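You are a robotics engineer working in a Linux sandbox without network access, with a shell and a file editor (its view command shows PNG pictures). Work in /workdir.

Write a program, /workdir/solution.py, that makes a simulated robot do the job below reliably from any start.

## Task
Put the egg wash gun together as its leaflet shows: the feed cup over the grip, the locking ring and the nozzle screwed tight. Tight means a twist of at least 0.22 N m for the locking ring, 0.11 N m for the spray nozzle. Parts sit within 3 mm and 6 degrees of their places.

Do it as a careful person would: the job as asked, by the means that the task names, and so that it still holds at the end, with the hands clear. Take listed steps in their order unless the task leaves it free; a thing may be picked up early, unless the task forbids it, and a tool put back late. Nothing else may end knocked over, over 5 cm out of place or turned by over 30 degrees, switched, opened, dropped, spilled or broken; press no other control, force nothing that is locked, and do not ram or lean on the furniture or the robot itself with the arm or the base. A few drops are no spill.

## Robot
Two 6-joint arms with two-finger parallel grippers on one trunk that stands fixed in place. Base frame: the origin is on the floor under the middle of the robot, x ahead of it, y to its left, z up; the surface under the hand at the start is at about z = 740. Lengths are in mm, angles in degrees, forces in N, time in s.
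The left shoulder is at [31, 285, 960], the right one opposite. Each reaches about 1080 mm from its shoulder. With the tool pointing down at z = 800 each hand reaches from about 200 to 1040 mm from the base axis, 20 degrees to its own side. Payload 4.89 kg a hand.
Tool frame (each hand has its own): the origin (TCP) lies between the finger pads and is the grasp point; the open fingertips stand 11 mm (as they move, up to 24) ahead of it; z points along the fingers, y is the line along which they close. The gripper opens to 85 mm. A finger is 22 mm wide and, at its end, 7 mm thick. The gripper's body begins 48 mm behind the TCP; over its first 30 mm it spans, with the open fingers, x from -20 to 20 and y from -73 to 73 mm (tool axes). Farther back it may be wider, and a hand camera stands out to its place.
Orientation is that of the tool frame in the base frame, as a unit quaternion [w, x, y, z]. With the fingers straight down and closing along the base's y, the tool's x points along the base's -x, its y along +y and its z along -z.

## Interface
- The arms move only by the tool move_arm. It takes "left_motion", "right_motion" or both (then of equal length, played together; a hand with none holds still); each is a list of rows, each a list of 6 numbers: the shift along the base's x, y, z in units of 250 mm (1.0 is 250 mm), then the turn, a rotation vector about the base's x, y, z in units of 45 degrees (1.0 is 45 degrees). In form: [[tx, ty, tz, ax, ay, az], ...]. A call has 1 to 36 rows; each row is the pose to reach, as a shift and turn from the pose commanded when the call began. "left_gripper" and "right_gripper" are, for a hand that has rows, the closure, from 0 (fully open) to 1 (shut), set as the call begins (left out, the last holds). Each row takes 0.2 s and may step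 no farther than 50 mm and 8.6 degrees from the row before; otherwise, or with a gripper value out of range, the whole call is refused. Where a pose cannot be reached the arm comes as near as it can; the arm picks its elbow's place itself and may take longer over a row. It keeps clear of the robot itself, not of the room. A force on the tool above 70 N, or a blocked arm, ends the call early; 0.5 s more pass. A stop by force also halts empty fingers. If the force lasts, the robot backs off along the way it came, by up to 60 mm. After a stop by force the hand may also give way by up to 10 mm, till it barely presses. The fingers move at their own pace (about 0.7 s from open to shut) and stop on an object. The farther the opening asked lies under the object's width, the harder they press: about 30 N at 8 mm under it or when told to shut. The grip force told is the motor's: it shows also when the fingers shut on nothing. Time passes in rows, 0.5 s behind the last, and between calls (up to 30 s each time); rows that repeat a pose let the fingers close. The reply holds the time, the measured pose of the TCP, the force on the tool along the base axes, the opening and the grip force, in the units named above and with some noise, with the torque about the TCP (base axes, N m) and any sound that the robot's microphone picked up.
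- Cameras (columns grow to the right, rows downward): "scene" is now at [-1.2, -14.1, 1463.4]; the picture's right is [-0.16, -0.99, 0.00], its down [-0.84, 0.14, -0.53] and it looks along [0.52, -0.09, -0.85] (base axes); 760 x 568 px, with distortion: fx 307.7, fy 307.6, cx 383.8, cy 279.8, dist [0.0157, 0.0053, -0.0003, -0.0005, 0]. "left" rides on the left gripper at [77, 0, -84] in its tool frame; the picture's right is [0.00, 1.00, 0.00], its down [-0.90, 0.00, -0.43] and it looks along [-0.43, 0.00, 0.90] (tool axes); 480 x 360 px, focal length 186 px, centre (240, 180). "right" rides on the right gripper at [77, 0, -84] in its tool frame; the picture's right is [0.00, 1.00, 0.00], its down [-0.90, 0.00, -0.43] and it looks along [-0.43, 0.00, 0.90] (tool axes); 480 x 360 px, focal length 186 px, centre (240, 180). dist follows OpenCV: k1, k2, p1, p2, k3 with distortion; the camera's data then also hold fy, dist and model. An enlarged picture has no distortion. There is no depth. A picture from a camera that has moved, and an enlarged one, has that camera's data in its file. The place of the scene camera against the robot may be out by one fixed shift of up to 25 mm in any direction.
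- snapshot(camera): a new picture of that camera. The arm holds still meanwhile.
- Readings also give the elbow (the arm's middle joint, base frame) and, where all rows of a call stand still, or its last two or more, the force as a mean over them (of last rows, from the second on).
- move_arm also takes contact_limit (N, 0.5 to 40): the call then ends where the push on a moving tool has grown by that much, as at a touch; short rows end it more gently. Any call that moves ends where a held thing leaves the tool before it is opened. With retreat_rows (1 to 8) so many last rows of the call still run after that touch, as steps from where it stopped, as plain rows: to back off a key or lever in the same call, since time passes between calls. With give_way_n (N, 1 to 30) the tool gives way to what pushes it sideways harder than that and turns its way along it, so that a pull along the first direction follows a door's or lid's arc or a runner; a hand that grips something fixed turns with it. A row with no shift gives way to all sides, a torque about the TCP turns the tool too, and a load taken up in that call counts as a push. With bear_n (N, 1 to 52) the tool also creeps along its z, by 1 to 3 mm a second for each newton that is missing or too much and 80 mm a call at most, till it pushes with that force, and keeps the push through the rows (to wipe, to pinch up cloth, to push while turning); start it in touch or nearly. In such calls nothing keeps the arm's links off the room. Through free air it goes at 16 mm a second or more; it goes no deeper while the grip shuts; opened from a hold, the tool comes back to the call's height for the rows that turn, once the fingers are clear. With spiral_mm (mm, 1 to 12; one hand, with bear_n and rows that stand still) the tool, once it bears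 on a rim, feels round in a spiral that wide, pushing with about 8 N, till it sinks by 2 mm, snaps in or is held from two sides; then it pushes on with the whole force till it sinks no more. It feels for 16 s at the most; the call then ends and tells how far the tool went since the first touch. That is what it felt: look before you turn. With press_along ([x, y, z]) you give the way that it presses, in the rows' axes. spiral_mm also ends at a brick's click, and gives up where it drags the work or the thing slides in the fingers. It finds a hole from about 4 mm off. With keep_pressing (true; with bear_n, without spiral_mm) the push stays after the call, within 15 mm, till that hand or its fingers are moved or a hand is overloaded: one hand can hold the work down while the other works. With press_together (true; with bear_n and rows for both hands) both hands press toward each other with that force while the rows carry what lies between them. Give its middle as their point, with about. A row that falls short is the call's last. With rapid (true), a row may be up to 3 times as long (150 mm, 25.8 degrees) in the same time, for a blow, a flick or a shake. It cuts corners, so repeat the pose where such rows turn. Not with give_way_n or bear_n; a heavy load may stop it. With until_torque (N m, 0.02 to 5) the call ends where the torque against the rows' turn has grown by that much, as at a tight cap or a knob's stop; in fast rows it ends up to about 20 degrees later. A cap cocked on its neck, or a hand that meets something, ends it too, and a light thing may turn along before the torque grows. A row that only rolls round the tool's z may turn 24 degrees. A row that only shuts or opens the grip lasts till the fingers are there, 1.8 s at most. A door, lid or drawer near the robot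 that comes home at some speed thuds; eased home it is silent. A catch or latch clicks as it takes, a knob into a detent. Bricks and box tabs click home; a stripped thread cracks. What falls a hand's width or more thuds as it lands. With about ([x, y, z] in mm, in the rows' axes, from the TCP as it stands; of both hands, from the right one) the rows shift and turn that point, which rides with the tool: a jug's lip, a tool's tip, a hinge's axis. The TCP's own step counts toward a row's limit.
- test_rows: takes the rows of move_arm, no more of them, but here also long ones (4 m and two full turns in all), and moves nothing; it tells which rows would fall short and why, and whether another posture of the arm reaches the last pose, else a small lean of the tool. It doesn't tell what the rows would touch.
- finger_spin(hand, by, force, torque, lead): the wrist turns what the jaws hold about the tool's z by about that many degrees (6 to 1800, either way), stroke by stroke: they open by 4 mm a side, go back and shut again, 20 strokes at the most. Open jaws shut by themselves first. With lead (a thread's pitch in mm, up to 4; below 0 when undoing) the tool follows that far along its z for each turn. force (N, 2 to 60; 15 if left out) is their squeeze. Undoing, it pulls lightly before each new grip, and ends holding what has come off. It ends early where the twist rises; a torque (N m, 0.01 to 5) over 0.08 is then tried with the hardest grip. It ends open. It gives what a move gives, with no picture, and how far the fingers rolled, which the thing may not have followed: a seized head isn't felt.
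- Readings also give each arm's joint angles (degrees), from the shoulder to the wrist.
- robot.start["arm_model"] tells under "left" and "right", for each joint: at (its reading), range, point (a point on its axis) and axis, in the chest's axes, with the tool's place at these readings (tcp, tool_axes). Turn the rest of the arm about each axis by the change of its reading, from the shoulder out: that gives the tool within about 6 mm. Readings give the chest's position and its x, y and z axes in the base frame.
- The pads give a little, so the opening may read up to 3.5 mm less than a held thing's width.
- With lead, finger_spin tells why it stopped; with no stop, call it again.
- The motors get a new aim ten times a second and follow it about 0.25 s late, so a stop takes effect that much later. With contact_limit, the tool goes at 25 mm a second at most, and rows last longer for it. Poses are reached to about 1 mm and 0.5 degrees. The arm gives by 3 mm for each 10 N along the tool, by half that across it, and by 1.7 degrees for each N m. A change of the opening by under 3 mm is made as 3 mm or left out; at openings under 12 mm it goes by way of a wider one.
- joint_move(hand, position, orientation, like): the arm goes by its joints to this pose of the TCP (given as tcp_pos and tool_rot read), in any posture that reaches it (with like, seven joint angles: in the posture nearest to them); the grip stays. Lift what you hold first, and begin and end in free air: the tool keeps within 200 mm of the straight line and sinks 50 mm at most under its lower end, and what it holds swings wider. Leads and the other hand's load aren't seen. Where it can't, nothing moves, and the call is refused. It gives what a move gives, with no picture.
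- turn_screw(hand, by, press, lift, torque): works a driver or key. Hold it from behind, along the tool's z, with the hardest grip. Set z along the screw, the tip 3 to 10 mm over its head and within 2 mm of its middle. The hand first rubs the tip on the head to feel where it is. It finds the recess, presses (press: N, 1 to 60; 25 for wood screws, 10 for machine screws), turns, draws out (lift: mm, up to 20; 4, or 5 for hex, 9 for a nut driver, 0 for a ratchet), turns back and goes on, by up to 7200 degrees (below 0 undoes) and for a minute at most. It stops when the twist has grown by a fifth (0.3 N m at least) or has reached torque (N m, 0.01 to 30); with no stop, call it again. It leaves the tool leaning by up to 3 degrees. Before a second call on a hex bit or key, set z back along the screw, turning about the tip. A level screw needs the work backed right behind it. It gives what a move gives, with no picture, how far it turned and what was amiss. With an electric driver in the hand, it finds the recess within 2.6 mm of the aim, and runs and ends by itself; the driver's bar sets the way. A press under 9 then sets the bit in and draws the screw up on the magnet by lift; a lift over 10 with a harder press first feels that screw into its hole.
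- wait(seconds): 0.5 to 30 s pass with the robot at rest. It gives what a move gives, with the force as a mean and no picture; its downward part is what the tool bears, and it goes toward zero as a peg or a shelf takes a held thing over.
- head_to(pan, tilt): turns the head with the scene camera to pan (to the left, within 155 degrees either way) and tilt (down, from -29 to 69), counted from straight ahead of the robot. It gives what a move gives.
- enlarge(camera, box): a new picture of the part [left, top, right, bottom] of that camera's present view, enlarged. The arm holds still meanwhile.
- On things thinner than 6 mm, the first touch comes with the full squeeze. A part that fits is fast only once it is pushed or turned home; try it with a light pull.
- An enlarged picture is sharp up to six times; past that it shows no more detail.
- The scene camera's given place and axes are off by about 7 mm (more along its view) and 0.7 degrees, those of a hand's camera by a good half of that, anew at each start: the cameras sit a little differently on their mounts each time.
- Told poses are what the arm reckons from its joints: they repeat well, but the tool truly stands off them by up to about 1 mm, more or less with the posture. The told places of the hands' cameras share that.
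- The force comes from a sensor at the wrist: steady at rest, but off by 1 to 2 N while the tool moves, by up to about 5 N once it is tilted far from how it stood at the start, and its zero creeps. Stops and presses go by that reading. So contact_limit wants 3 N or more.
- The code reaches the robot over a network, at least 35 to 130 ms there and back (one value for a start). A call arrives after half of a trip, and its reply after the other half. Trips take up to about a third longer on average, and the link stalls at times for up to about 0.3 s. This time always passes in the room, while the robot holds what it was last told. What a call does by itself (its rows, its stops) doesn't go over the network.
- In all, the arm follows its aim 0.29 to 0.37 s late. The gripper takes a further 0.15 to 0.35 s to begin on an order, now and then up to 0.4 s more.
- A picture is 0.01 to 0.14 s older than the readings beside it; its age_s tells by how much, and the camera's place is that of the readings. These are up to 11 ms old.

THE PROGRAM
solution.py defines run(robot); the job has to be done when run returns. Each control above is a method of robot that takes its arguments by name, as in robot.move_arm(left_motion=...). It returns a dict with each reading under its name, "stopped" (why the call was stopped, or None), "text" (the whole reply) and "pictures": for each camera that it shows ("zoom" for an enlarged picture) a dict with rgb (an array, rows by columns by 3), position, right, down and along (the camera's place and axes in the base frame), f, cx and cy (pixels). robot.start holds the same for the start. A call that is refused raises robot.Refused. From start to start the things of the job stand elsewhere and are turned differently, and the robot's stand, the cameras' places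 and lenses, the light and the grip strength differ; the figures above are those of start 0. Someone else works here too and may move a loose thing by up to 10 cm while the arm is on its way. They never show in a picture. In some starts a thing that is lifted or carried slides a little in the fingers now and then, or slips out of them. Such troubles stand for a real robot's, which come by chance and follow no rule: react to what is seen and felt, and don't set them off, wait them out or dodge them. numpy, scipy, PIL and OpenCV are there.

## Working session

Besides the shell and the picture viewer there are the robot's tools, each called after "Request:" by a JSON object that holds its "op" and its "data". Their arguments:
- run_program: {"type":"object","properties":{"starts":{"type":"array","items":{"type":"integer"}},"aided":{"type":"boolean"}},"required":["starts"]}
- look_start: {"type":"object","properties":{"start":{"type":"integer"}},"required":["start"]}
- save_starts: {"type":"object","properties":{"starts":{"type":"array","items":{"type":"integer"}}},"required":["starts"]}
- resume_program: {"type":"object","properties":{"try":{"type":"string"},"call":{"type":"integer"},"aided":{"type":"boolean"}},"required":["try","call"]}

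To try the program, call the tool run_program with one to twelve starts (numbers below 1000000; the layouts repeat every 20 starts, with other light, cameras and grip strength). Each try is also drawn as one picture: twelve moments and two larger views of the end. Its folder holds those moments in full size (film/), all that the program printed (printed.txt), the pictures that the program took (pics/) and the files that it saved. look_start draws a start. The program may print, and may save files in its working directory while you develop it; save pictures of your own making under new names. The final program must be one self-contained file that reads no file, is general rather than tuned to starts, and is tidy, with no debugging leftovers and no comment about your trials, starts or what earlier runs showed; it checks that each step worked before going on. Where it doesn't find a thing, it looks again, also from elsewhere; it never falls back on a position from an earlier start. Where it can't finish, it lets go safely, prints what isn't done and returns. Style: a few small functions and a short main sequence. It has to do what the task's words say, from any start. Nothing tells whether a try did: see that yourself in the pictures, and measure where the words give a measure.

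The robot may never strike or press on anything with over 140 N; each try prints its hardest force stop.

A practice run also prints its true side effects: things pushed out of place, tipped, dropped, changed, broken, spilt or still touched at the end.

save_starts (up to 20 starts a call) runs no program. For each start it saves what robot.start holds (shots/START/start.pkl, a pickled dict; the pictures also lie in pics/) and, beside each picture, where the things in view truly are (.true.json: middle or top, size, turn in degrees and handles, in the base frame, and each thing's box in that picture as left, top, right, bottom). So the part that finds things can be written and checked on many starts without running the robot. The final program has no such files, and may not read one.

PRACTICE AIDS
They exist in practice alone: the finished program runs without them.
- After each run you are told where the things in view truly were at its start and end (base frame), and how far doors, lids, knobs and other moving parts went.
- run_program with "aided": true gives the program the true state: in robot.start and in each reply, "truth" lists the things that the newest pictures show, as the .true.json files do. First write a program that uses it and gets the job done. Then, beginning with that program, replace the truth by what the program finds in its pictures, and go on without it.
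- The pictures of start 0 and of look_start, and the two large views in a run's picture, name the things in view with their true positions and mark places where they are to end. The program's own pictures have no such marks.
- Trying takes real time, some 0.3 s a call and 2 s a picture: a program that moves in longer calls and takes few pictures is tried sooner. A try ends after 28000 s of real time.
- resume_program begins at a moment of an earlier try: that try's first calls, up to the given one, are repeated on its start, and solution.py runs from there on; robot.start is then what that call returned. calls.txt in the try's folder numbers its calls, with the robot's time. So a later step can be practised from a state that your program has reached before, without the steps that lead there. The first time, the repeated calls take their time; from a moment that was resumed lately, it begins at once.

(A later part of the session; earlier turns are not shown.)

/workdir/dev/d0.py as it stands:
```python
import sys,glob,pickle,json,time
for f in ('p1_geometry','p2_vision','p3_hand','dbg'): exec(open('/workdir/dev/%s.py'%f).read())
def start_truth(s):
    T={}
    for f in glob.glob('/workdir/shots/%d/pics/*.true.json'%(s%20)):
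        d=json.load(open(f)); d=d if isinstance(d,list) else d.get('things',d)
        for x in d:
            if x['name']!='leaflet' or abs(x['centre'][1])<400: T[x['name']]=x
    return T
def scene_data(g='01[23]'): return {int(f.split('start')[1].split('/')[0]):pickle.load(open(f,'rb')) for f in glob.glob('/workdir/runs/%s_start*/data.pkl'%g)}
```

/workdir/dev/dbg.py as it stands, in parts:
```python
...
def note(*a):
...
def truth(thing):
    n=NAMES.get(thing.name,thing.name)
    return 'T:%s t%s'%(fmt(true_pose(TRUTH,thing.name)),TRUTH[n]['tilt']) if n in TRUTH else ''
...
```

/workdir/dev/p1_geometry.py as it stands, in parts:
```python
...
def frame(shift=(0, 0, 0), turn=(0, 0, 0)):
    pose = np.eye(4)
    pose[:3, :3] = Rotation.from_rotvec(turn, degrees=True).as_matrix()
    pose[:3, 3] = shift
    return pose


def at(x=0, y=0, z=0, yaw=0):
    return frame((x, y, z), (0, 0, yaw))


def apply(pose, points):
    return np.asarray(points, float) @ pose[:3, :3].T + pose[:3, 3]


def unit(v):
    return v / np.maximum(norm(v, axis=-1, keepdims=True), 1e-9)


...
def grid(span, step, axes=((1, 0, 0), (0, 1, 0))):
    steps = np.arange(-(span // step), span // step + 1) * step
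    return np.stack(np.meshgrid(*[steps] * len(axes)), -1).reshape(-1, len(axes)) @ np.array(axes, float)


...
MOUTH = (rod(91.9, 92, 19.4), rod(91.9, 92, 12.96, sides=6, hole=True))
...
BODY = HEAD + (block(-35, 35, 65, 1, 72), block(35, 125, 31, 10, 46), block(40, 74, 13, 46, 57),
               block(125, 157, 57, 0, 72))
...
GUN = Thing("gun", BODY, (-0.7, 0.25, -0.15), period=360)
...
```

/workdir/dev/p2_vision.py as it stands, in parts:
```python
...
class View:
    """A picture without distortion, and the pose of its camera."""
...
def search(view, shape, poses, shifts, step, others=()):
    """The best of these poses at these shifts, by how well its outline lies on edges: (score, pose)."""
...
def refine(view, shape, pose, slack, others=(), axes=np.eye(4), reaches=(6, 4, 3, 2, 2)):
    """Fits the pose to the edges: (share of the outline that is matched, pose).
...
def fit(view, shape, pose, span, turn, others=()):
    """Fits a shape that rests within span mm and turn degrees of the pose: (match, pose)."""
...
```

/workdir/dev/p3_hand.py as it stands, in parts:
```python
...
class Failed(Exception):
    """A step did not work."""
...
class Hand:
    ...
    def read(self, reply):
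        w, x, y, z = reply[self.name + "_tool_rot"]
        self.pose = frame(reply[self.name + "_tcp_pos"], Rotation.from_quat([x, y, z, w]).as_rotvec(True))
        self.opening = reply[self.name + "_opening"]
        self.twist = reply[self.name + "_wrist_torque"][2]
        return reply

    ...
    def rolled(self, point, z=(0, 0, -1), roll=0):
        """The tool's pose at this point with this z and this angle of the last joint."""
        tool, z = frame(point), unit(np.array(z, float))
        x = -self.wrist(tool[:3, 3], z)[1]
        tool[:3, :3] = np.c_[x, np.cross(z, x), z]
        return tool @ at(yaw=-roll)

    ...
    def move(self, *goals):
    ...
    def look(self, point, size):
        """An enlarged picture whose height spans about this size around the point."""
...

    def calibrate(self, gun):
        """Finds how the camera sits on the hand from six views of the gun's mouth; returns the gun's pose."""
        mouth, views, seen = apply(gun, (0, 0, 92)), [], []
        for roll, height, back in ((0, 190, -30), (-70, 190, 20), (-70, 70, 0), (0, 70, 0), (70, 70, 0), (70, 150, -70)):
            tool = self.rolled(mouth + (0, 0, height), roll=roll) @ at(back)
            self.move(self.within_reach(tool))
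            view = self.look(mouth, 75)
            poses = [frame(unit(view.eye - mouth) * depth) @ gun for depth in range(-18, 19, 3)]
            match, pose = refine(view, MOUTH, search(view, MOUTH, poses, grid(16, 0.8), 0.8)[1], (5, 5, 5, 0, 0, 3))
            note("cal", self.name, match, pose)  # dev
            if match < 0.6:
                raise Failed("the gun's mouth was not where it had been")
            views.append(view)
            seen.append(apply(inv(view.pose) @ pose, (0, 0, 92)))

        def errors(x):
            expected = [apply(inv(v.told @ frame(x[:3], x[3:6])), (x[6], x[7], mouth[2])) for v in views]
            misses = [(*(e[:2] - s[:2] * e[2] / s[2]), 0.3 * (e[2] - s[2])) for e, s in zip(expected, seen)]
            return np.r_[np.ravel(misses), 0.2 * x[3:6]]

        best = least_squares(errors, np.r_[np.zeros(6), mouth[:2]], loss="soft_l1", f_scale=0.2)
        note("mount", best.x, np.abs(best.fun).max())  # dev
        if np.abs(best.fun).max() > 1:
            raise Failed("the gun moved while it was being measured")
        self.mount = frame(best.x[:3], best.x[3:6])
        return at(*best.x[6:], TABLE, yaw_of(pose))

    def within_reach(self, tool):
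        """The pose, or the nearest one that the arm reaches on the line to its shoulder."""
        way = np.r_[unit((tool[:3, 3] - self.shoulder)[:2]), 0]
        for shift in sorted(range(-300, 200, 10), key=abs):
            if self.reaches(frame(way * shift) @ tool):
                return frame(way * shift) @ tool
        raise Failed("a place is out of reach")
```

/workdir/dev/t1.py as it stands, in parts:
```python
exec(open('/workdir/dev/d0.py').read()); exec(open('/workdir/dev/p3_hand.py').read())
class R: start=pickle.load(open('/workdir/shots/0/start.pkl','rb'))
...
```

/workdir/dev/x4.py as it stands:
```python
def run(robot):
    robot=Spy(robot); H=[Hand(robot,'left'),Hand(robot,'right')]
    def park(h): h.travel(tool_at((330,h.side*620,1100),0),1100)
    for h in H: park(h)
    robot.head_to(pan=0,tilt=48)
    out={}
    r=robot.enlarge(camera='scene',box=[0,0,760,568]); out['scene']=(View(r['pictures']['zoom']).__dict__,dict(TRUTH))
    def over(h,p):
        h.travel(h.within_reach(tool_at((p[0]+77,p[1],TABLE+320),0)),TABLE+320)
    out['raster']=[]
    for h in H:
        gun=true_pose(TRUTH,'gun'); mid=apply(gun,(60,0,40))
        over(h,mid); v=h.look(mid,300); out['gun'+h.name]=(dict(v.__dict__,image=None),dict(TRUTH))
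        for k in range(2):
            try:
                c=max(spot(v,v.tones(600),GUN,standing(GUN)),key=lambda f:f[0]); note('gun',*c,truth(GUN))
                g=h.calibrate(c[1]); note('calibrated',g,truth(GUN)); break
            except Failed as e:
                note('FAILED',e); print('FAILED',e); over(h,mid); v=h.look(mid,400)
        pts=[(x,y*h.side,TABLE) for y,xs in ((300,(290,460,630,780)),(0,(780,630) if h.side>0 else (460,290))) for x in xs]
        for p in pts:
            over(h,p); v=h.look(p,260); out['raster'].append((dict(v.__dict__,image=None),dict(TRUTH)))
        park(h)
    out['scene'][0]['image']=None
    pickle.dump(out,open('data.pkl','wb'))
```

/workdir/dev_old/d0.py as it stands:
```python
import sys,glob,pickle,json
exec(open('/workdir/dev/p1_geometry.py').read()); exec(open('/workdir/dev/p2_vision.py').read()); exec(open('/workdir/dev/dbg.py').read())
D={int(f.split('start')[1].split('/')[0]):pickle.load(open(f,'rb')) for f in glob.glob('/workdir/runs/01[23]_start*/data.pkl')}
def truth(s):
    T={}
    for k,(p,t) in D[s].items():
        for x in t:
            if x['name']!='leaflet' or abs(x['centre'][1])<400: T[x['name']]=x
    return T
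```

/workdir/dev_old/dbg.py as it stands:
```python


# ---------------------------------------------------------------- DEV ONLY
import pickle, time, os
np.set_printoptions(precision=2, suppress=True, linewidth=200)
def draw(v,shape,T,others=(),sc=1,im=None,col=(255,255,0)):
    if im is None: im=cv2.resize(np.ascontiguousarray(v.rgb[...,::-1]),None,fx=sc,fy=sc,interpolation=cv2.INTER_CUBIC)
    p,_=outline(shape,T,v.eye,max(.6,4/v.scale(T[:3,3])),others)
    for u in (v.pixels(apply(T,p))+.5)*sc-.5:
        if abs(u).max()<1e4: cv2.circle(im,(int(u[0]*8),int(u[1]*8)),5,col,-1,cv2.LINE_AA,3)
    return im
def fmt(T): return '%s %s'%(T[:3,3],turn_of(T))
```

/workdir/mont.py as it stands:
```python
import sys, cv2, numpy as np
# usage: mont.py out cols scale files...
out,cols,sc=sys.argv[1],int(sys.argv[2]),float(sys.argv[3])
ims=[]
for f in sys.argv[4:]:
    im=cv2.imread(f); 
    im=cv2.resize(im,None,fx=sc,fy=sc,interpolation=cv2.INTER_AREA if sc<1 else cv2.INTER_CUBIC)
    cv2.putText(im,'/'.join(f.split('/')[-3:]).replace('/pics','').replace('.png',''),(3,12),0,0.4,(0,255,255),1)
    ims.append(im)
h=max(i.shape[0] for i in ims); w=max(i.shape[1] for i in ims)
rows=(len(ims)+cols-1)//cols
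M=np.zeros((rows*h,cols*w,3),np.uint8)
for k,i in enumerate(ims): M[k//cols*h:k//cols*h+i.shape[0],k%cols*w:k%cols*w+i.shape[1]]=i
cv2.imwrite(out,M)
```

Request:
{"op": "run_program", "data": {"starts": [20,21], "aided": true}}

```text
start 20: the program ran to its end; ended at 114 s after 70 calls; force stops 0; side effects: none; picture: runs/014_start20/film.png
truly, at the start (base frame, mm): spray gun body middle [525.0, -2.0, 786.0], turned -35.0 degrees; gun piston middle [364.0, 196.0, 766.0], turned -56.0 degrees; piston spring middle [545.0, -281.0, 750.0], turned -166.0 degrees; pump barrel middle [380.0, -41.0, 776.0], turned -70.0 degrees; feed cup middle [302.0, -53.0, 765.0], turned 84.0 degrees; swirl valve middle [408.0, 223.0, 748.0], turned 9.0 degrees; locking ring middle [484.0, -165.0, 751.0], turned -179.0 degrees; spray nozzle middle [392.0, 114.0, 754.0], turned -101.0 degrees; cube tin middle [615.0, -610.0, 767.0], turned -90.0 degrees; cube tin middle [715.0, -610.0, 767.0], turned -90.0 degrees; cube tin middle [615.0, -702.0, 767.0], turned -90.0 degrees; cube tin middle [715.0, -702.0, 767.0], turned -90.0 degrees; leaflet middle [801.0, -113.0, 873.0], turned -82.0 degrees
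truly, at the end (base frame, mm): spray gun body middle [525.0, -2.0, 786.0], turned -35.0 degrees; gun piston middle [364.0, 196.0, 766.0], turned -56.0 degrees; piston spring middle [545.0, -281.0, 750.0], turned -166.0 degrees; pump barrel middle [380.0, -41.0, 776.0], turned -70.0 degrees; feed cup middle [302.0, -53.0, 765.0], turned 84.0 degrees; swirl valve middle [408.0, 223.0, 748.0], turned 9.0 degrees; locking ring middle [484.0, -165.0, 751.0], turned -179.0 degrees; spray nozzle middle [392.0, 114.0, 754.0], turned -101.0 degrees; cube tin middle [615.0, -610.0, 767.0], turned -90.0 degrees; cube tin middle [615.0, -702.0, 767.0], turned -90.0 degrees
FAILED the gun's mouth was not where it had been

start 21: the program ran to its end; ended at 128 s after 71 calls; force stops 0; side effects: none; picture: runs/014_start21/film.png
truly, at the start (base frame, mm): spray gun body middle [521.0, -51.0, 786.0], turned 10.0 degrees; gun piston middle [354.0, 16.0, 766.0], turned -113.0 degrees; piston spring middle [613.0, 77.0, 750.0], turned 24.0 degrees; pump barrel middle [564.0, 165.0, 776.0], turned 26.0 degrees; feed cup middle [429.0, -250.0, 765.0], turned 10.0 degrees; swirl valve middle [378.0, 216.0, 748.0], turned -27.0 degrees; locking ring middle [413.0, 108.0, 751.0], turned -115.0 degrees; spray nozzle middle [533.0, 104.0, 754.0], turned 22.0 degrees; leaflet middle [788.0, -9.0, 873.0], turned -86.0 degrees; cube tin middle [615.0, -510.0, 767.0], turned -90.0 degrees
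truly, at the end (base frame, mm): spray gun body middle [521.0, -51.0, 786.0], turned 10.0 degrees; gun piston middle [354.0, 16.0, 766.0], turned -113.0 degrees; piston spring middle [613.0, 77.0, 750.0], turned 24.0 degrees; pump barrel middle [564.0, 165.0, 776.0], turned 26.0 degrees; feed cup middle [429.0, -250.0, 765.0], turned 10.0 degrees; swirl valve middle [378.0, 216.0, 748.0], turned -27.0 degrees; locking ring middle [413.0, 108.0, 751.0], turned -115.0 degrees; spray nozzle middle [533.0, 104.0, 754.0], turned 22.0 degrees; frozen plain dough roll middle [595.0, -725.0, 764.0], turned -90.0 degrees; cube tin middle [615.0, -602.0, 767.0], turned -90.0 degrees
FAILED the gun's mouth was not where it had been
```

```bash
cd /workdir; cat runs/014_start20/log.txt runs/014_start21/log.txt; ls runs/014_start20/pics | head -50 | tr '\n' ' '
```

```text
#6 gun 0.52 [476.39  30.42 740.  ] [  0.   0. -36.] T:[475.85  32.41 740.  ] [  0.   0. -35.] t0
#8 cal left 1.00 [477.42  27.22 737.86] [  0.     0.   -35.31]
#10 cal left 1.00 [470.96  27.91 737.44] [  0.     0.   -35.24]
#12 cal left 1.00 [471.48  27.83 737.54] [  0.     0.   -35.29]
#14 cal left 1.00 [478.22  27.3  737.76] [  0.     0.   -35.29]
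#16 cal left 0.81 [481.27  33.67 737.45] [  0.     0.   -35.42]
#18 cal left 1.00 [480.41  33.05 737.84] [  0.     0.   -35.27]
#18 mount [  1.87  -4.44  -4.25  -0.26   0.31  -0.12 475.09  32.22] 0.36
#18 calibrated [475.09  32.22 740.  ] [  0.     0.   -35.27] T:[475.85  32.41 740.  ] [  0.   0. -35.] t0
#34 gun 0.57 [472.15  31.85 740.  ] [  0.   0. -36.] T:[475.85  32.41 740.  ] [  0.   0. -35.] t0
#36 cal right 1.00 [476.9   29.99 740.52] [  0.     0.   -35.58]
#38 cal right 1.00 [471.91  30.71 740.56] [  0.     0.   -35.72]
#40 cal right 1.00 [471.94  31.29 740.11] [  0.     0.   -35.54]
#42 cal right 0.57 [474.22  28.38 744.21] [  0.     0.   -34.51]
#42 FAILED the gun's mouth was not where it had been
#44 gun 0.56 [472.8   31.46 740.  ] [  0.   0. -36.] T:[475.85  32.41 740.  ] [  0.   0. -35.] t0
#46 cal right 1.00 [476.54  29.87 740.38] [  0.     0.   -35.49]
#48 cal right 1.00 [471.9   30.91 740.68] [  0.     0.   -35.91]
#50 cal right 1.00 [471.88  31.28 739.93] [  0.     0.   -35.67]
#52 cal right 0.74 [476.56  29.96 739.77] [  0.     0.   -35.62]
#54 cal right 0.78 [479.32  33.6  740.07] [  0.     0.   -35.52]
#56 cal right 1.00 [479.16  33.62 739.52] [  0.     0.   -35.54]
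#56 mount [  3.38   1.52   0.68   0.14   0.18  -0.16 475.18  33.77] 0.14
#56 calibrated [475.18  33.77 740.  ] [  0.     0.   -35.54] T:[475.85  32.41 740.  ] [  0.   0. -35.] t0
#6 gun 0.52 [455.99 -67.03 740.  ] [ 0.  0. 12.] T:[461.91 -61.42 740.  ] [ 0.  0. 10.] t0
#8 cal left 1.00 [459.86 -64.28 743.62] [ 0.    0.   10.66]
#10 cal left 1.00 [459.07 -60.51 744.01] [ 0.    0.   10.81]
#12 cal left 1.00 [459.13 -59.28 743.71] [ 0.    0.   10.74]
#14 cal left 0.99 [458.7  -63.76 744.03] [ 0.    0.   10.57]
#16 cal left 0.81 [463.01 -65.63 744.25] [ 0.    0.   10.71]
#18 cal left 1.00 [463.46 -65.04 743.11] [ 0.   0.  10.7]
#18 mount [  4.14   1.19   4.15   0.55  -0.14  -0.08 462.2  -61.73] 0.16
#18 calibrated [462.2  -61.73 740.  ] [ 0.   0.  10.7] T:[461.91 -61.42 740.  ] [ 0.  0. 10.] t0
#34 gun 0.53 [460.36 -60.77 740.  ] [ 0.  0. 18.] T:[461.91 -61.42 740.  ] [ 0.  0. 10.] t0
#36 cal right 1.00 [461.21 -59.21 735.7 ] [ 0.    0.   10.71]
#38 cal right 0.99 [465.09 -59.2  735.43] [ 0.    0.   10.88]
#40 cal right 0.97 [465.41 -59.2  735.64] [ 0.    0.   10.71]
#42 cal right 0.82 [461.16 -58.89 736.14] [ 0.    0.   10.72]
#44 cal right 0.58 [459.97 -64.76 739.94] [ 0.   0.  14.6]
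#44 FAILED the gun's mouth was not where it had been
#46 gun 0.53 [460.6  -60.02 740.  ] [ 0.  0. 18.] T:[461.91 -61.42 740.  ] [ 0.  0. 10.] t0
#48 cal right 0.98 [461.21 -59.2  735.83] [ 0.    0.   10.75]
#50 cal right 1.00 [465.04 -59.25 735.64] [ 0.   0.  10.9]
#52 cal right 0.98 [465.37 -59.31 735.67] [ 0.    0.   10.66]
#54 cal right 0.89 [461.26 -58.68 736.11] [ 0.    0.   10.77]
#56 cal right 0.75 [459.63 -62.31 736.24] [ 0.    0.   10.85]
#58 cal right 1.00 [459.87 -62.6  735.58] [ 0.    0.   10.64]
#58 mount [ -3.68   1.25  -3.67  -0.17   0.07   0.14 463.   -61.83] 0.13
#58 calibrated [463.   -61.83 740.  ] [ 0.    0.   10.64] T:[461.91 -61.42 740.  ] [ 0.  0. 10.] t0
000_left.json 000_left.png 000_right.json 000_right.png 000_scene.json 000_scene.png 005_zoom.json 005_zoom.png 008_zoom.json 008_zoom.png 010_zoom.json 010_zoom.png 013_zoom.json 013_zoom.png 015_zoom.json 015_zoom.png 018_zoom.json 018_zoom.png 020_zoom.json 020_zoom.png 023_zoom.json 023_zoom.png 025_zoom.json 025_zoom.png 028_zoom.json 028_zoom.png 030_zoom.json 030_zoom.png 032_zoom.json 032_zoom.png 035_zoom.json 035_zoom.png 037_zoom.json 037_zoom.png 043_zoom.json 043_zoom.png 045_zoom.json 045_zoom.png 048_zoom.json 048_zoom.png 050_zoom.json 050_zoom.png 053_zoom.json 053_zoom.png 055_zoom.json 055_zoom.png 058_zoom.json 058_zoom.png 060_zoom.json 060_zoom.png 
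```

```bash
cd /workdir; head -30 runs/014_start20/calls.txt | cut -c1-150; python3 mont.py m.png 4 0.7 runs/014_start20/pics/0{10,13,15,18,20,23,43,45,48,50,53,55}_zoom.png
```

```text
1 4.5 s move_arm
2 8.0 s move_arm
3 9.2 s head_to
4 9.2 s enlarge
5 13.9 s move_arm
6 14.0 s enlarge
7 16.7 s move_arm
8 16.7 s enlarge
9 20.1 s move_arm
10 20.2 s enlarge
11 22.4 s move_arm
12 22.5 s enlarge
13 25.9 s move_arm
14 26.0 s enlarge
15 29.4 s move_arm
16 29.4 s enlarge
17 31.6 s move_arm
18 31.6 s enlarge
19 35.2 s move_arm
20 35.3 s enlarge
21 37.4 s move_arm
22 37.5 s enlarge
23 39.6 s move_arm
24 39.6 s enlarge
25 41.5 s move_arm
26 41.6 s enlarge
27 44.1 s move_arm
28 44.1 s enlarge
29 45.8 s move_arm
30 45.9 s enlarge
```

View /workdir/m.png

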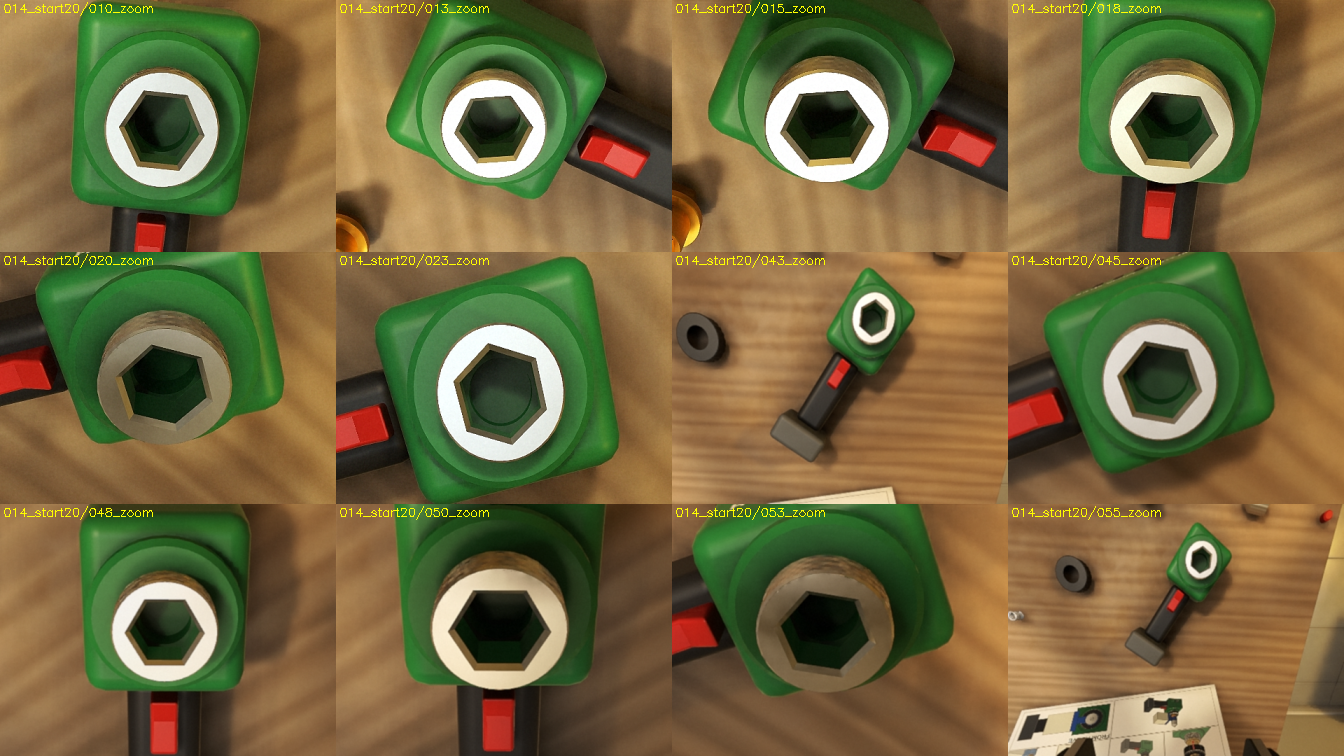

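```bash
cd /workdir; cat > dev/r0.py <<'E'
exec(open('/workdir/dev/d0.py').read())
def mk(d):
    v=View.__new__(View); v.__dict__.update(d); v.image=cv2.GaussianBlur(np.sqrt(v.rgb.astype(np.float32) / 255 + 0.02), (0, 0), 0.8); return v
def tile(ims,cols):
    h=max(i.shape[0] for i in ims); w=max(i.shape[1] for i in ims); M=np.zeros((-(-len(ims)//cols)*h,cols*w,3),np.uint8)
    for k,i in enumerate(ims): M[k//cols*h:k//cols*h+i.shape[0],k%cols*w:k%cols*w+i.shape[1]]=i
    return M
E
python3 - <<'E'
exec(open('/workdir/dev/r0.py').read())
D=scene_data('014')
ims=[cv2.resize(d['rgb'][...,::-1],None,fx=.75,fy=.75,interpolation=cv2.INTER_AREA) for d,T in D[20]['raster']]
cv2.imwrite('m.png',tile(ims,4)); print([(d['f'],d['rgb'].shape) for d,T in D[20]['raster']])
E
```

```text
[(507.4, (360, 480, 3)), (507.4, (360, 480, 3)), (507.4, (360, 480, 3)), (507.4, (360, 480, 3)), (558.1, (360, 480, 3)), (507.4, (360, 480, 3)), (507.4, (360, 480, 3)), (507.4, (360, 480, 3)), (507.4, (360, 480, 3)), (507.4, (360, 480, 3)), (507.4, (360, 480, 3)), (507.4, (360, 480, 3))]
```

View /workdir/m.png

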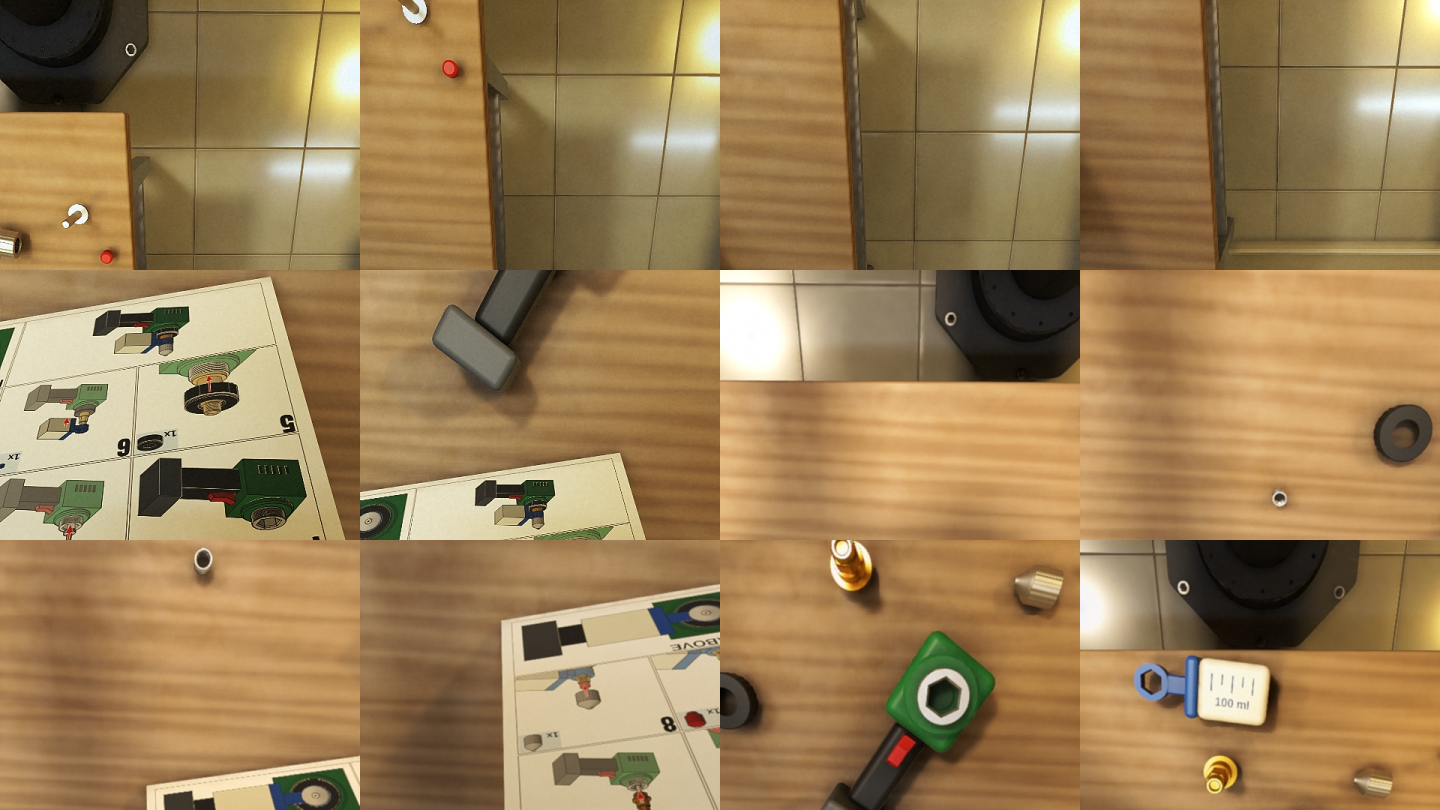

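```bash
cd /workdir; python3 - <<'E'
s=open('dev/p3_hand.py').read()
a=s.index('    def calibrate'); b=s.index('    def within_reach')
s=s[:a]+'''    def calibrate(self, gun):
        """Finds how the camera sits on the hand from several views of the gun's mouth."""
        mouth, sights = apply(gun, (0, 0, 92)), []
        for roll, height, back in ((0, 200, -30), (-70, 200, -70), (-70, 70, 0), (-25, 70, -30), (25, 70, 0),
                                   (70, 70, -30), (70, 150, -70), (35, 200, 10)):
            self.move(self.within_reach(self.rolled(mouth + (0, 0, height), roll=roll) @ at(back)))
            view = self.look(mouth, 80)
            poses = [frame(unit(view.eye - mouth) * depth) @ gun for depth in range(-18, 19, 3)]
            match, pose = refine(view, MOUTH, search(view, MOUTH, poses, grid(18, 0.8), 0.8)[1], (5, 5, 5, 0, 0, 3))
            note("cal", self.name, match, pose)  # dev
            if match > 0.75:
                sights.append((view.told, apply(inv(view.pose) @ pose, (0, 0, 92))))

        def errors(x):
            pairs = [(apply(inv(told @ frame(x[:3], x[3:6])), (*x[6:], mouth[2])), seen) for told, seen in sights]
            misses = [(*(e[:2] - s[:2] * e[2] / s[2]), 0.3 * (e[2] - s[2])) for e, s in pairs]
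            return np.r_[np.ravel(misses), 0.2 * x[3:6]]

        best = least_squares(errors, np.r_[np.zeros(6), mouth[:2]], loss="cauchy", f_scale=0.3)
        note("mount", best.x, np.abs(best.fun).max())  # dev
        if np.sum(norm(best.fun[:-3].reshape(-1, 3), axis=1) < 0.6) < 6:
            raise Failed("the views of the gun's mouth did not agree")
        self.mount = frame(best.x[:3], best.x[3:6])

'''+s[b:]
open('dev/p3_hand.py','w').write(s)
s=open('dev/x4.py').read()
s=s.replace("g=h.calibrate(c[1]); note('calibrated',g,truth(GUN)); break","c=fit(v,BODY,c[1],10,12); note('gun',*c); h.calibrate(c[1]); break")
s=s.replace("((300,(290,460,630,780)),(0,(780,630) if h.side>0 else (460,290)))","((100,(280,440,600,760)),(300,(760,600,440,280)))")
open('dev/x4.py','w').write(s)
E
cat dev/p1_geometry.py dev/p2_vision.py dev/p3_hand.py dev/dbg.py dev/x4.py > solution.py; python3 -c "import solution"
```

```text
(no output)
```

Request:
{"op": "run_program", "data": {"starts": [40,41,42,43,44,45,46,47,48,49], "aided": true}}

```text
start 40: the program ran to its end; ended at 111 s after 74 calls; force stops 0; side effects: none; picture: runs/015_start40/film.png
truly, at the start (base frame, mm): spray gun body middle [525.0, -2.0, 786.0], turned -35.0 degrees; gun piston middle [365.0, 196.0, 766.0], turned -56.0 degrees; piston spring middle [545.0, -281.0, 750.0], turned -166.0 degrees; pump barrel middle [380.0, -41.0, 776.0], turned -70.0 degrees; feed cup middle [302.0, -53.0, 765.0], turned 84.0 degrees; swirl valve middle [409.0, 223.0, 748.0], turned 9.0 degrees; locking ring middle [484.0, -166.0, 751.0], turned -179.0 degrees; spray nozzle middle [392.0, 114.0, 754.0], turned -101.0 degrees; cube tin middle [615.0, -610.0, 767.0], turned -90.0 degrees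; cube tin middle [715.0, -610.0, 767.0], turned -90.0 degrees; cube tin middle [615.0, -702.0, 767.0], turned -90.0 degrees; leaflet middle [801.0, -113.0, 873.0], turned -82.0 degrees; cube tin middle [715.0, -702.0, 767.0], turned -90.0 degrees
truly, at the end (base frame, mm): spray gun body middle [525.0, -2.0, 786.0], turned -35.0 degrees; gun piston middle [365.0, 196.0, 766.0], turned -56.0 degrees; piston spring middle [545.0, -281.0, 750.0], turned -166.0 degrees; pump barrel middle [380.0, -41.0, 776.0], turned -70.0 degrees; feed cup middle [302.0, -53.0, 765.0], turned 84.0 degrees; swirl valve middle [409.0, 223.0, 748.0], turned 9.0 degrees; locking ring middle [484.0, -166.0, 751.0], turned -179.0 degrees; spray nozzle middle [392.0, 114.0, 754.0], turned -101.0 degrees; cube tin middle [615.0, -610.0, 767.0], turned -90.0 degrees; cube tin middle [615.0, -702.0, 767.0], turned -90.0 degrees

start 41: the program ran to its end; ended at 115 s after 74 calls; force stops 0; side effects: none; picture: runs/015_start41/film.png
truly, at the start (base frame, mm): spray gun body middle [521.0, -51.0, 786.0], turned 10.0 degrees; gun piston middle [354.0, 16.0, 766.0], turned -113.0 degrees; piston spring middle [613.0, 77.0, 750.0], turned 24.0 degrees; pump barrel middle [564.0, 165.0, 776.0], turned 26.0 degrees; feed cup middle [429.0, -250.0, 765.0], turned 10.0 degrees; swirl valve middle [378.0, 216.0, 748.0], turned -27.0 degrees; locking ring middle [413.0, 108.0, 751.0], turned -115.0 degrees; spray nozzle middle [533.0, 105.0, 754.0], turned 22.0 degrees; leaflet middle [788.0, -8.0, 873.0], turned -86.0 degrees; cube tin middle [615.0, -510.0, 767.0], turned -90.0 degrees; cube tin middle [715.0, -510.0, 767.0], turned -90.0 degrees; cube tin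 middle [615.0, -602.0, 767.0], turned -90.0 degrees; cube tin middle [715.0, -602.0, 767.0], turned -90.0 degrees
truly, at the end (base frame, mm): spray gun body middle [521.0, -51.0, 786.0], turned 10.0 degrees; gun piston middle [354.0, 16.0, 766.0], turned -113.0 degrees; piston spring middle [613.0, 77.0, 750.0], turned 24.0 degrees; pump barrel middle [564.0, 165.0, 776.0], turned 26.0 degrees; feed cup middle [429.0, -250.0, 765.0], turned 10.0 degrees; swirl valve middle [378.0, 216.0, 748.0], turned -27.0 degrees; locking ring middle [413.0, 108.0, 751.0], turned -115.0 degrees; spray nozzle middle [533.0, 105.0, 754.0], turned 22.0 degrees; frozen plain dough roll middle [595.0, -725.0, 764.0], turned -90.0 degrees; cube tin middle [615.0, -602.0, 767.0], turned -90.0 degrees

start 42: the program ran to its end; ended at 113 s after 74 calls; force stops 0; side effects: none; picture: runs/015_start42/film.png
truly, at the start (base frame, mm): spray gun body middle [620.0, -38.0, 786.0], turned -61.0 degrees; gun piston middle [725.0, -99.0, 766.0], turned -100.0 degrees; piston spring middle [492.0, -165.0, 750.0], turned -62.0 degrees; pump barrel middle [582.0, 145.0, 776.0], turned 70.0 degrees; feed cup middle [684.0, -242.0, 765.0], turned 96.0 degrees; swirl valve middle [541.0, -182.0, 748.0], turned -82.0 degrees; locking ring middle [472.0, -58.0, 751.0], turned -146.0 degrees; spray nozzle middle [673.0, 179.0, 754.0], turned 160.0 degrees; cube tin middle [715.0, -610.0, 767.0], turned -90.0 degrees; leaflet middle [888.0, 2.0, 873.0], turned -96.0 degrees; cube tin middle [815.0, -610.0, 767.0], turned -90.0 degrees; cube tin middle [715.0, -702.0, 767.0], turned -90.0 degrees; cube tin middle [815.0, -702.0, 767.0], turned -90.0 degrees
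truly, at the end (base frame, mm): spray gun body middle [620.0, -38.0, 786.0], turned -61.0 degrees; gun piston middle [725.0, -99.0, 766.0], turned -100.0 degrees; piston spring middle [492.0, -165.0, 750.0], turned -62.0 degrees; pump barrel middle [582.0, 145.0, 776.0], turned 70.0 degrees; feed cup middle [684.0, -242.0, 765.0], turned 96.0 degrees; swirl valve middle [541.0, -182.0, 748.0], turned -82.0 degrees; locking ring middle [472.0, -58.0, 751.0], turned -146.0 degrees; spray nozzle middle [673.0, 179.0, 754.0], turned 160.0 degrees

start 43: the program ran to its end; ended at 114 s after 75 calls; force stops 0; side effects: none; picture: runs/015_start43/film.png
truly, at the start (base frame, mm): spray gun body middle [577.0, -196.0, 786.0], turned 152.0 degrees; gun piston middle [606.0, 102.0, 766.0], turned 6.0 degrees; piston spring middle [625.0, 167.0, 750.0], turned -180.0 degrees; pump barrel middle [640.0, -19.0, 776.0], turned -37.0 degrees; feed cup middle [398.0, -183.0, 765.0], turned -63.0 degrees; swirl valve middle [571.0, 134.0, 748.0], turned -91.0 degrees; locking ring middle [501.0, 24.0, 751.0], turned -29.0 degrees; spray nozzle middle [381.0, -334.0, 754.0], turned 85.0 degrees; leaflet middle [823.0, -156.0, 873.0], turned -84.0 degrees; cube tin middle [665.0, -610.0, 767.0], turned -90.0 degrees; cube tin middle [765.0, -610.0, 767.0], turned -90.0 degrees
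truly, at the end (base frame, mm): spray gun body middle [577.0, -196.0, 786.0], turned 152.0 degrees; gun piston middle [606.0, 102.0, 766.0], turned 6.0 degrees; piston spring middle [625.0, 167.0, 750.0], turned -180.0 degrees; pump barrel middle [640.0, -19.0, 776.0], turned -37.0 degrees; feed cup middle [398.0, -183.0, 765.0], turned -63.0 degrees; swirl valve middle [571.0, 134.0, 748.0], turned -91.0 degrees; locking ring middle [501.0, 24.0, 751.0], turned -29.0 degrees; spray nozzle middle [381.0, -334.0, 754.0], turned 85.0 degrees

start 44: the program ran to its end; ended at 112 s after 74 calls; force stops 0; side effects: none; picture: runs/015_start44/film.png
truly, at the start (base frame, mm): spray gun body middle [509.0, 61.0, 786.0], turned 86.0 degrees; gun piston middle [436.0, 22.0, 766.0], turned -30.0 degrees; piston spring middle [442.0, -44.0, 750.0], turned -173.0 degrees; pump barrel middle [395.0, 152.0, 776.0], turned -59.0 degrees; feed cup middle [463.0, -160.0, 765.0], turned -7.0 degrees; swirl valve middle [304.0, 50.0, 748.0], turned -100.0 degrees; locking ring middle [586.0, 257.0, 751.0], turned -31.0 degrees; spray nozzle middle [609.0, 174.0, 754.0], turned 17.0 degrees; leaflet middle [791.0, 23.0, 873.0], turned -96.0 degrees; cube tin middle [615.0, -510.0, 767.0], turned -90.0 degrees
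truly, at the end (base frame, mm): spray gun body middle [509.0, 61.0, 786.0], turned 86.0 degrees; gun piston middle [436.0, 22.0, 766.0], turned -30.0 degrees; piston spring middle [442.0, -44.0, 750.0], turned -173.0 degrees; pump barrel middle [395.0, 152.0, 776.0], turned -59.0 degrees; feed cup middle [463.0, -160.0, 765.0], turned -7.0 degrees; swirl valve middle [304.0, 50.0, 748.0], turned -100.0 degrees; locking ring middle [586.0, 257.0, 751.0], turned -31.0 degrees; spray nozzle middle [609.0, 174.0, 754.0], turned 17.0 degrees; frozen plain dough roll middle [595.0, -725.0, 764.0], turned -90.0 degrees; cube tin middle [615.0, -602.0, 767.0], turned -90.0 degrees

start 45: the program ran to its end; ended at 115 s after 74 calls; force stops 0; side effects: none; picture: runs/015_start45/film.png
truly, at the start (base frame, mm): spray gun body middle [688.0, -20.0, 786.0], turned -50.0 degrees; gun piston middle [537.0, -19.0, 766.0], turned 180.0 degrees; piston spring middle [432.0, -16.0, 750.0], turned 115.0 degrees; pump barrel middle [515.0, 34.0, 776.0], turned -179.0 degrees; feed cup middle [592.0, -148.0, 765.0], turned 22.0 degrees; swirl valve middle [458.0, 275.0, 748.0], turned 127.0 degrees; locking ring middle [415.0, 100.0, 751.0], turned 104.0 degrees; spray nozzle middle [475.0, 235.0, 754.0], turned 51.0 degrees; leaflet middle [713.0, 263.0, 873.0], turned -39.0 degrees
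truly, at the end (base frame, mm): spray gun body middle [688.0, -20.0, 786.0], turned -50.0 degrees; gun piston middle [537.0, -19.0, 766.0], turned 180.0 degrees; piston spring middle [432.0, -16.0, 750.0], turned 115.0 degrees; pump barrel middle [515.0, 34.0, 776.0], turned -179.0 degrees; feed cup middle [592.0, -148.0, 765.0], turned 22.0 degrees; swirl valve middle [458.0, 275.0, 748.0], turned 127.0 degrees; locking ring middle [415.0, 100.0, 751.0], turned 104.0 degrees; spray nozzle middle [475.0, 235.0, 754.0], turned 51.0 degrees

start 46: the program ran to its end; ended at 114 s after 74 calls; force stops 0; side effects: none; picture: runs/015_start46/film.png
truly, at the start (base frame, mm): spray gun body middle [421.0, 9.0, 786.0], turned 121.0 degrees; gun piston middle [269.0, -67.0, 766.0], turned 163.0 degrees; piston spring middle [304.0, 9.0, 750.0], turned -32.0 degrees; pump barrel middle [478.0, 222.0, 776.0], turned -142.0 degrees; feed cup middle [405.0, -314.0, 765.0], turned 82.0 degrees; swirl valve middle [312.0, 157.0, 748.0], turned 94.0 degrees; locking ring middle [549.0, 112.0, 751.0], turned -104.0 degrees; spray nozzle middle [513.0, -222.0, 754.0], turned -123.0 degrees; leaflet middle [750.0, 8.0, 873.0], turned -103.0 degrees; cube tin middle [665.0, -560.0, 767.0], turned -90.0 degrees; cube tin middle [565.0, -560.0, 767.0], turned -90.0 degrees; cube tin middle [665.0, -652.0, 767.0], turned -90.0 degrees; cube tin middle [565.0, -652.0, 767.0], turned -90.0 degrees
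truly, at the end (base frame, mm): spray gun body middle [421.0, 9.0, 786.0], turned 121.0 degrees; gun piston middle [269.0, -67.0, 766.0], turned 163.0 degrees; piston spring middle [304.0, 9.0, 750.0], turned -32.0 degrees; pump barrel middle [478.0, 222.0, 776.0], turned -142.0 degrees; feed cup middle [405.0, -314.0, 765.0], turned 82.0 degrees; swirl valve middle [312.0, 157.0, 748.0], turned 94.0 degrees; locking ring middle [549.0, 112.0, 751.0], turned -104.0 degrees; spray nozzle middle [513.0, -222.0, 754.0], turned -123.0 degrees; cube tin middle [565.0, -652.0, 767.0], turned -90.0 degrees; cube tin middle [565.0, -560.0, 767.0], turned -90.0 degrees; frozen plain dough roll middle [545.0, -775.0, 764.0], turned -90.0 degrees

start 47: the program ran to its end; ended at 109 s after 75 calls; force stops 0; side effects: none; picture: runs/015_start47/film.png
truly, at the start (base frame, mm): spray gun body middle [563.0, -122.0, 786.0], turned -103.0 degrees; gun piston middle [572.0, 137.0, 766.0], turned 24.0 degrees; piston spring middle [658.0, 134.0, 750.0], turned -137.0 degrees; pump barrel middle [369.0, -10.0, 776.0], turned 123.0 degrees; feed cup middle [407.0, -219.0, 765.0], turned 72.0 degrees; swirl valve middle [456.0, -55.0, 748.0], turned 98.0 degrees; locking ring middle [411.0, 92.0, 751.0], turned 36.0 degrees; spray nozzle middle [505.0, 97.0, 754.0], turned 61.0 degrees; cube tin middle [615.0, -610.0, 767.0], turned -90.0 degrees; cube tin middle [715.0, -610.0, 767.0], turned -90.0 degrees; leaflet middle [797.0, 12.0, 873.0], turned -92.0 degrees; cube tin middle [615.0, -702.0, 767.0], turned -90.0 degrees
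truly, at the end (base frame, mm): spray gun body middle [563.0, -122.0, 786.0], turned -103.0 degrees; gun piston middle [572.0, 137.0, 766.0], turned 24.0 degrees; piston spring middle [658.0, 134.0, 750.0], turned -137.0 degrees; pump barrel middle [369.0, -10.0, 776.0], turned 123.0 degrees; feed cup middle [407.0, -219.0, 765.0], turned 72.0 degrees; swirl valve middle [456.0, -55.0, 748.0], turned 98.0 degrees; locking ring middle [411.0, 92.0, 751.0], turned 36.0 degrees; spray nozzle middle [505.0, 97.0, 754.0], turned 61.0 degrees; cube tin middle [615.0, -610.0, 767.0], turned -90.0 degrees; cube tin middle [615.0, -702.0, 767.0], turned -90.0 degrees

start 48: the program ran to its end; ended at 110 s after 74 calls; force stops 0; side effects: none; picture: runs/015_start48/film.png
truly, at the start (base frame, mm): spray gun body middle [576.0, -19.0, 786.0], turned 59.0 degrees; gun piston middle [402.0, 96.0, 766.0], turned 16.0 degrees; piston spring middle [448.0, 102.0, 750.0], turned -178.0 degrees; pump barrel middle [455.0, 157.0, 776.0], turned 168.0 degrees; feed cup middle [410.0, -107.0, 765.0], turned -28.0 degrees; swirl valve middle [476.0, -186.0, 748.0], turned -169.0 degrees; locking ring middle [695.0, 248.0, 751.0], turned -74.0 degrees; spray nozzle middle [607.0, 139.0, 754.0], turned -176.0 degrees; leaflet middle [810.0, -81.0, 873.0], turned -102.0 degrees
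truly, at the end (base frame, mm): spray gun body middle [576.0, -19.0, 786.0], turned 59.0 degrees; gun piston middle [402.0, 96.0, 766.0], turned 16.0 degrees; piston spring middle [448.0, 102.0, 750.0], turned -178.0 degrees; pump barrel middle [455.0, 157.0, 776.0], turned 168.0 degrees; feed cup middle [410.0, -107.0, 765.0], turned -28.0 degrees; swirl valve middle [476.0, -186.0, 748.0], turned -169.0 degrees; locking ring middle [695.0, 248.0, 751.0], turned -74.0 degrees; spray nozzle middle [607.0, 139.0, 754.0], turned -176.0 degrees

start 49: the program ran to its end; ended at 113 s after 74 calls; force stops 0; side effects: none; picture: runs/015_start49/film.png
truly, at the start (base frame, mm): spray gun body middle [549.0, 19.0, 786.0], turned -97.0 degrees; gun piston middle [361.0, 158.0, 766.0], turned 119.0 degrees; piston spring middle [461.0, 63.0, 750.0], turned -14.0 degrees; pump barrel middle [369.0, 104.0, 776.0], turned 99.0 degrees; feed cup middle [390.0, -250.0, 765.0], turned 13.0 degrees; swirl valve middle [446.0, 5.0, 748.0], turned 42.0 degrees; locking ring middle [412.0, -115.0, 751.0], turned 75.0 degrees; spray nozzle middle [544.0, 170.0, 754.0], turned -142.0 degrees; leaflet middle [795.0, -49.0, 873.0], turned -103.0 degrees
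truly, at the end (base frame, mm): spray gun body middle [549.0, 19.0, 786.0], turned -97.0 degrees; gun piston middle [361.0, 158.0, 766.0], turned 119.0 degrees; piston spring middle [461.0, 63.0, 750.0], turned -14.0 degrees; pump barrel middle [369.0, 104.0, 776.0], turned 99.0 degrees; feed cup middle [390.0, -250.0, 765.0], turned 13.0 degrees; swirl valve middle [446.0, 5.0, 748.0], turned 42.0 degrees; locking ring middle [412.0, -115.0, 751.0], turned 75.0 degrees; spray nozzle middle [544.0, 170.0, 754.0], turned -142.0 degrees; cube tin middle [615.0, -610.0, 767.0], turned -90.0 degrees; cube tin middle [615.0, -702.0, 767.0], turned -90.0 degrees
```

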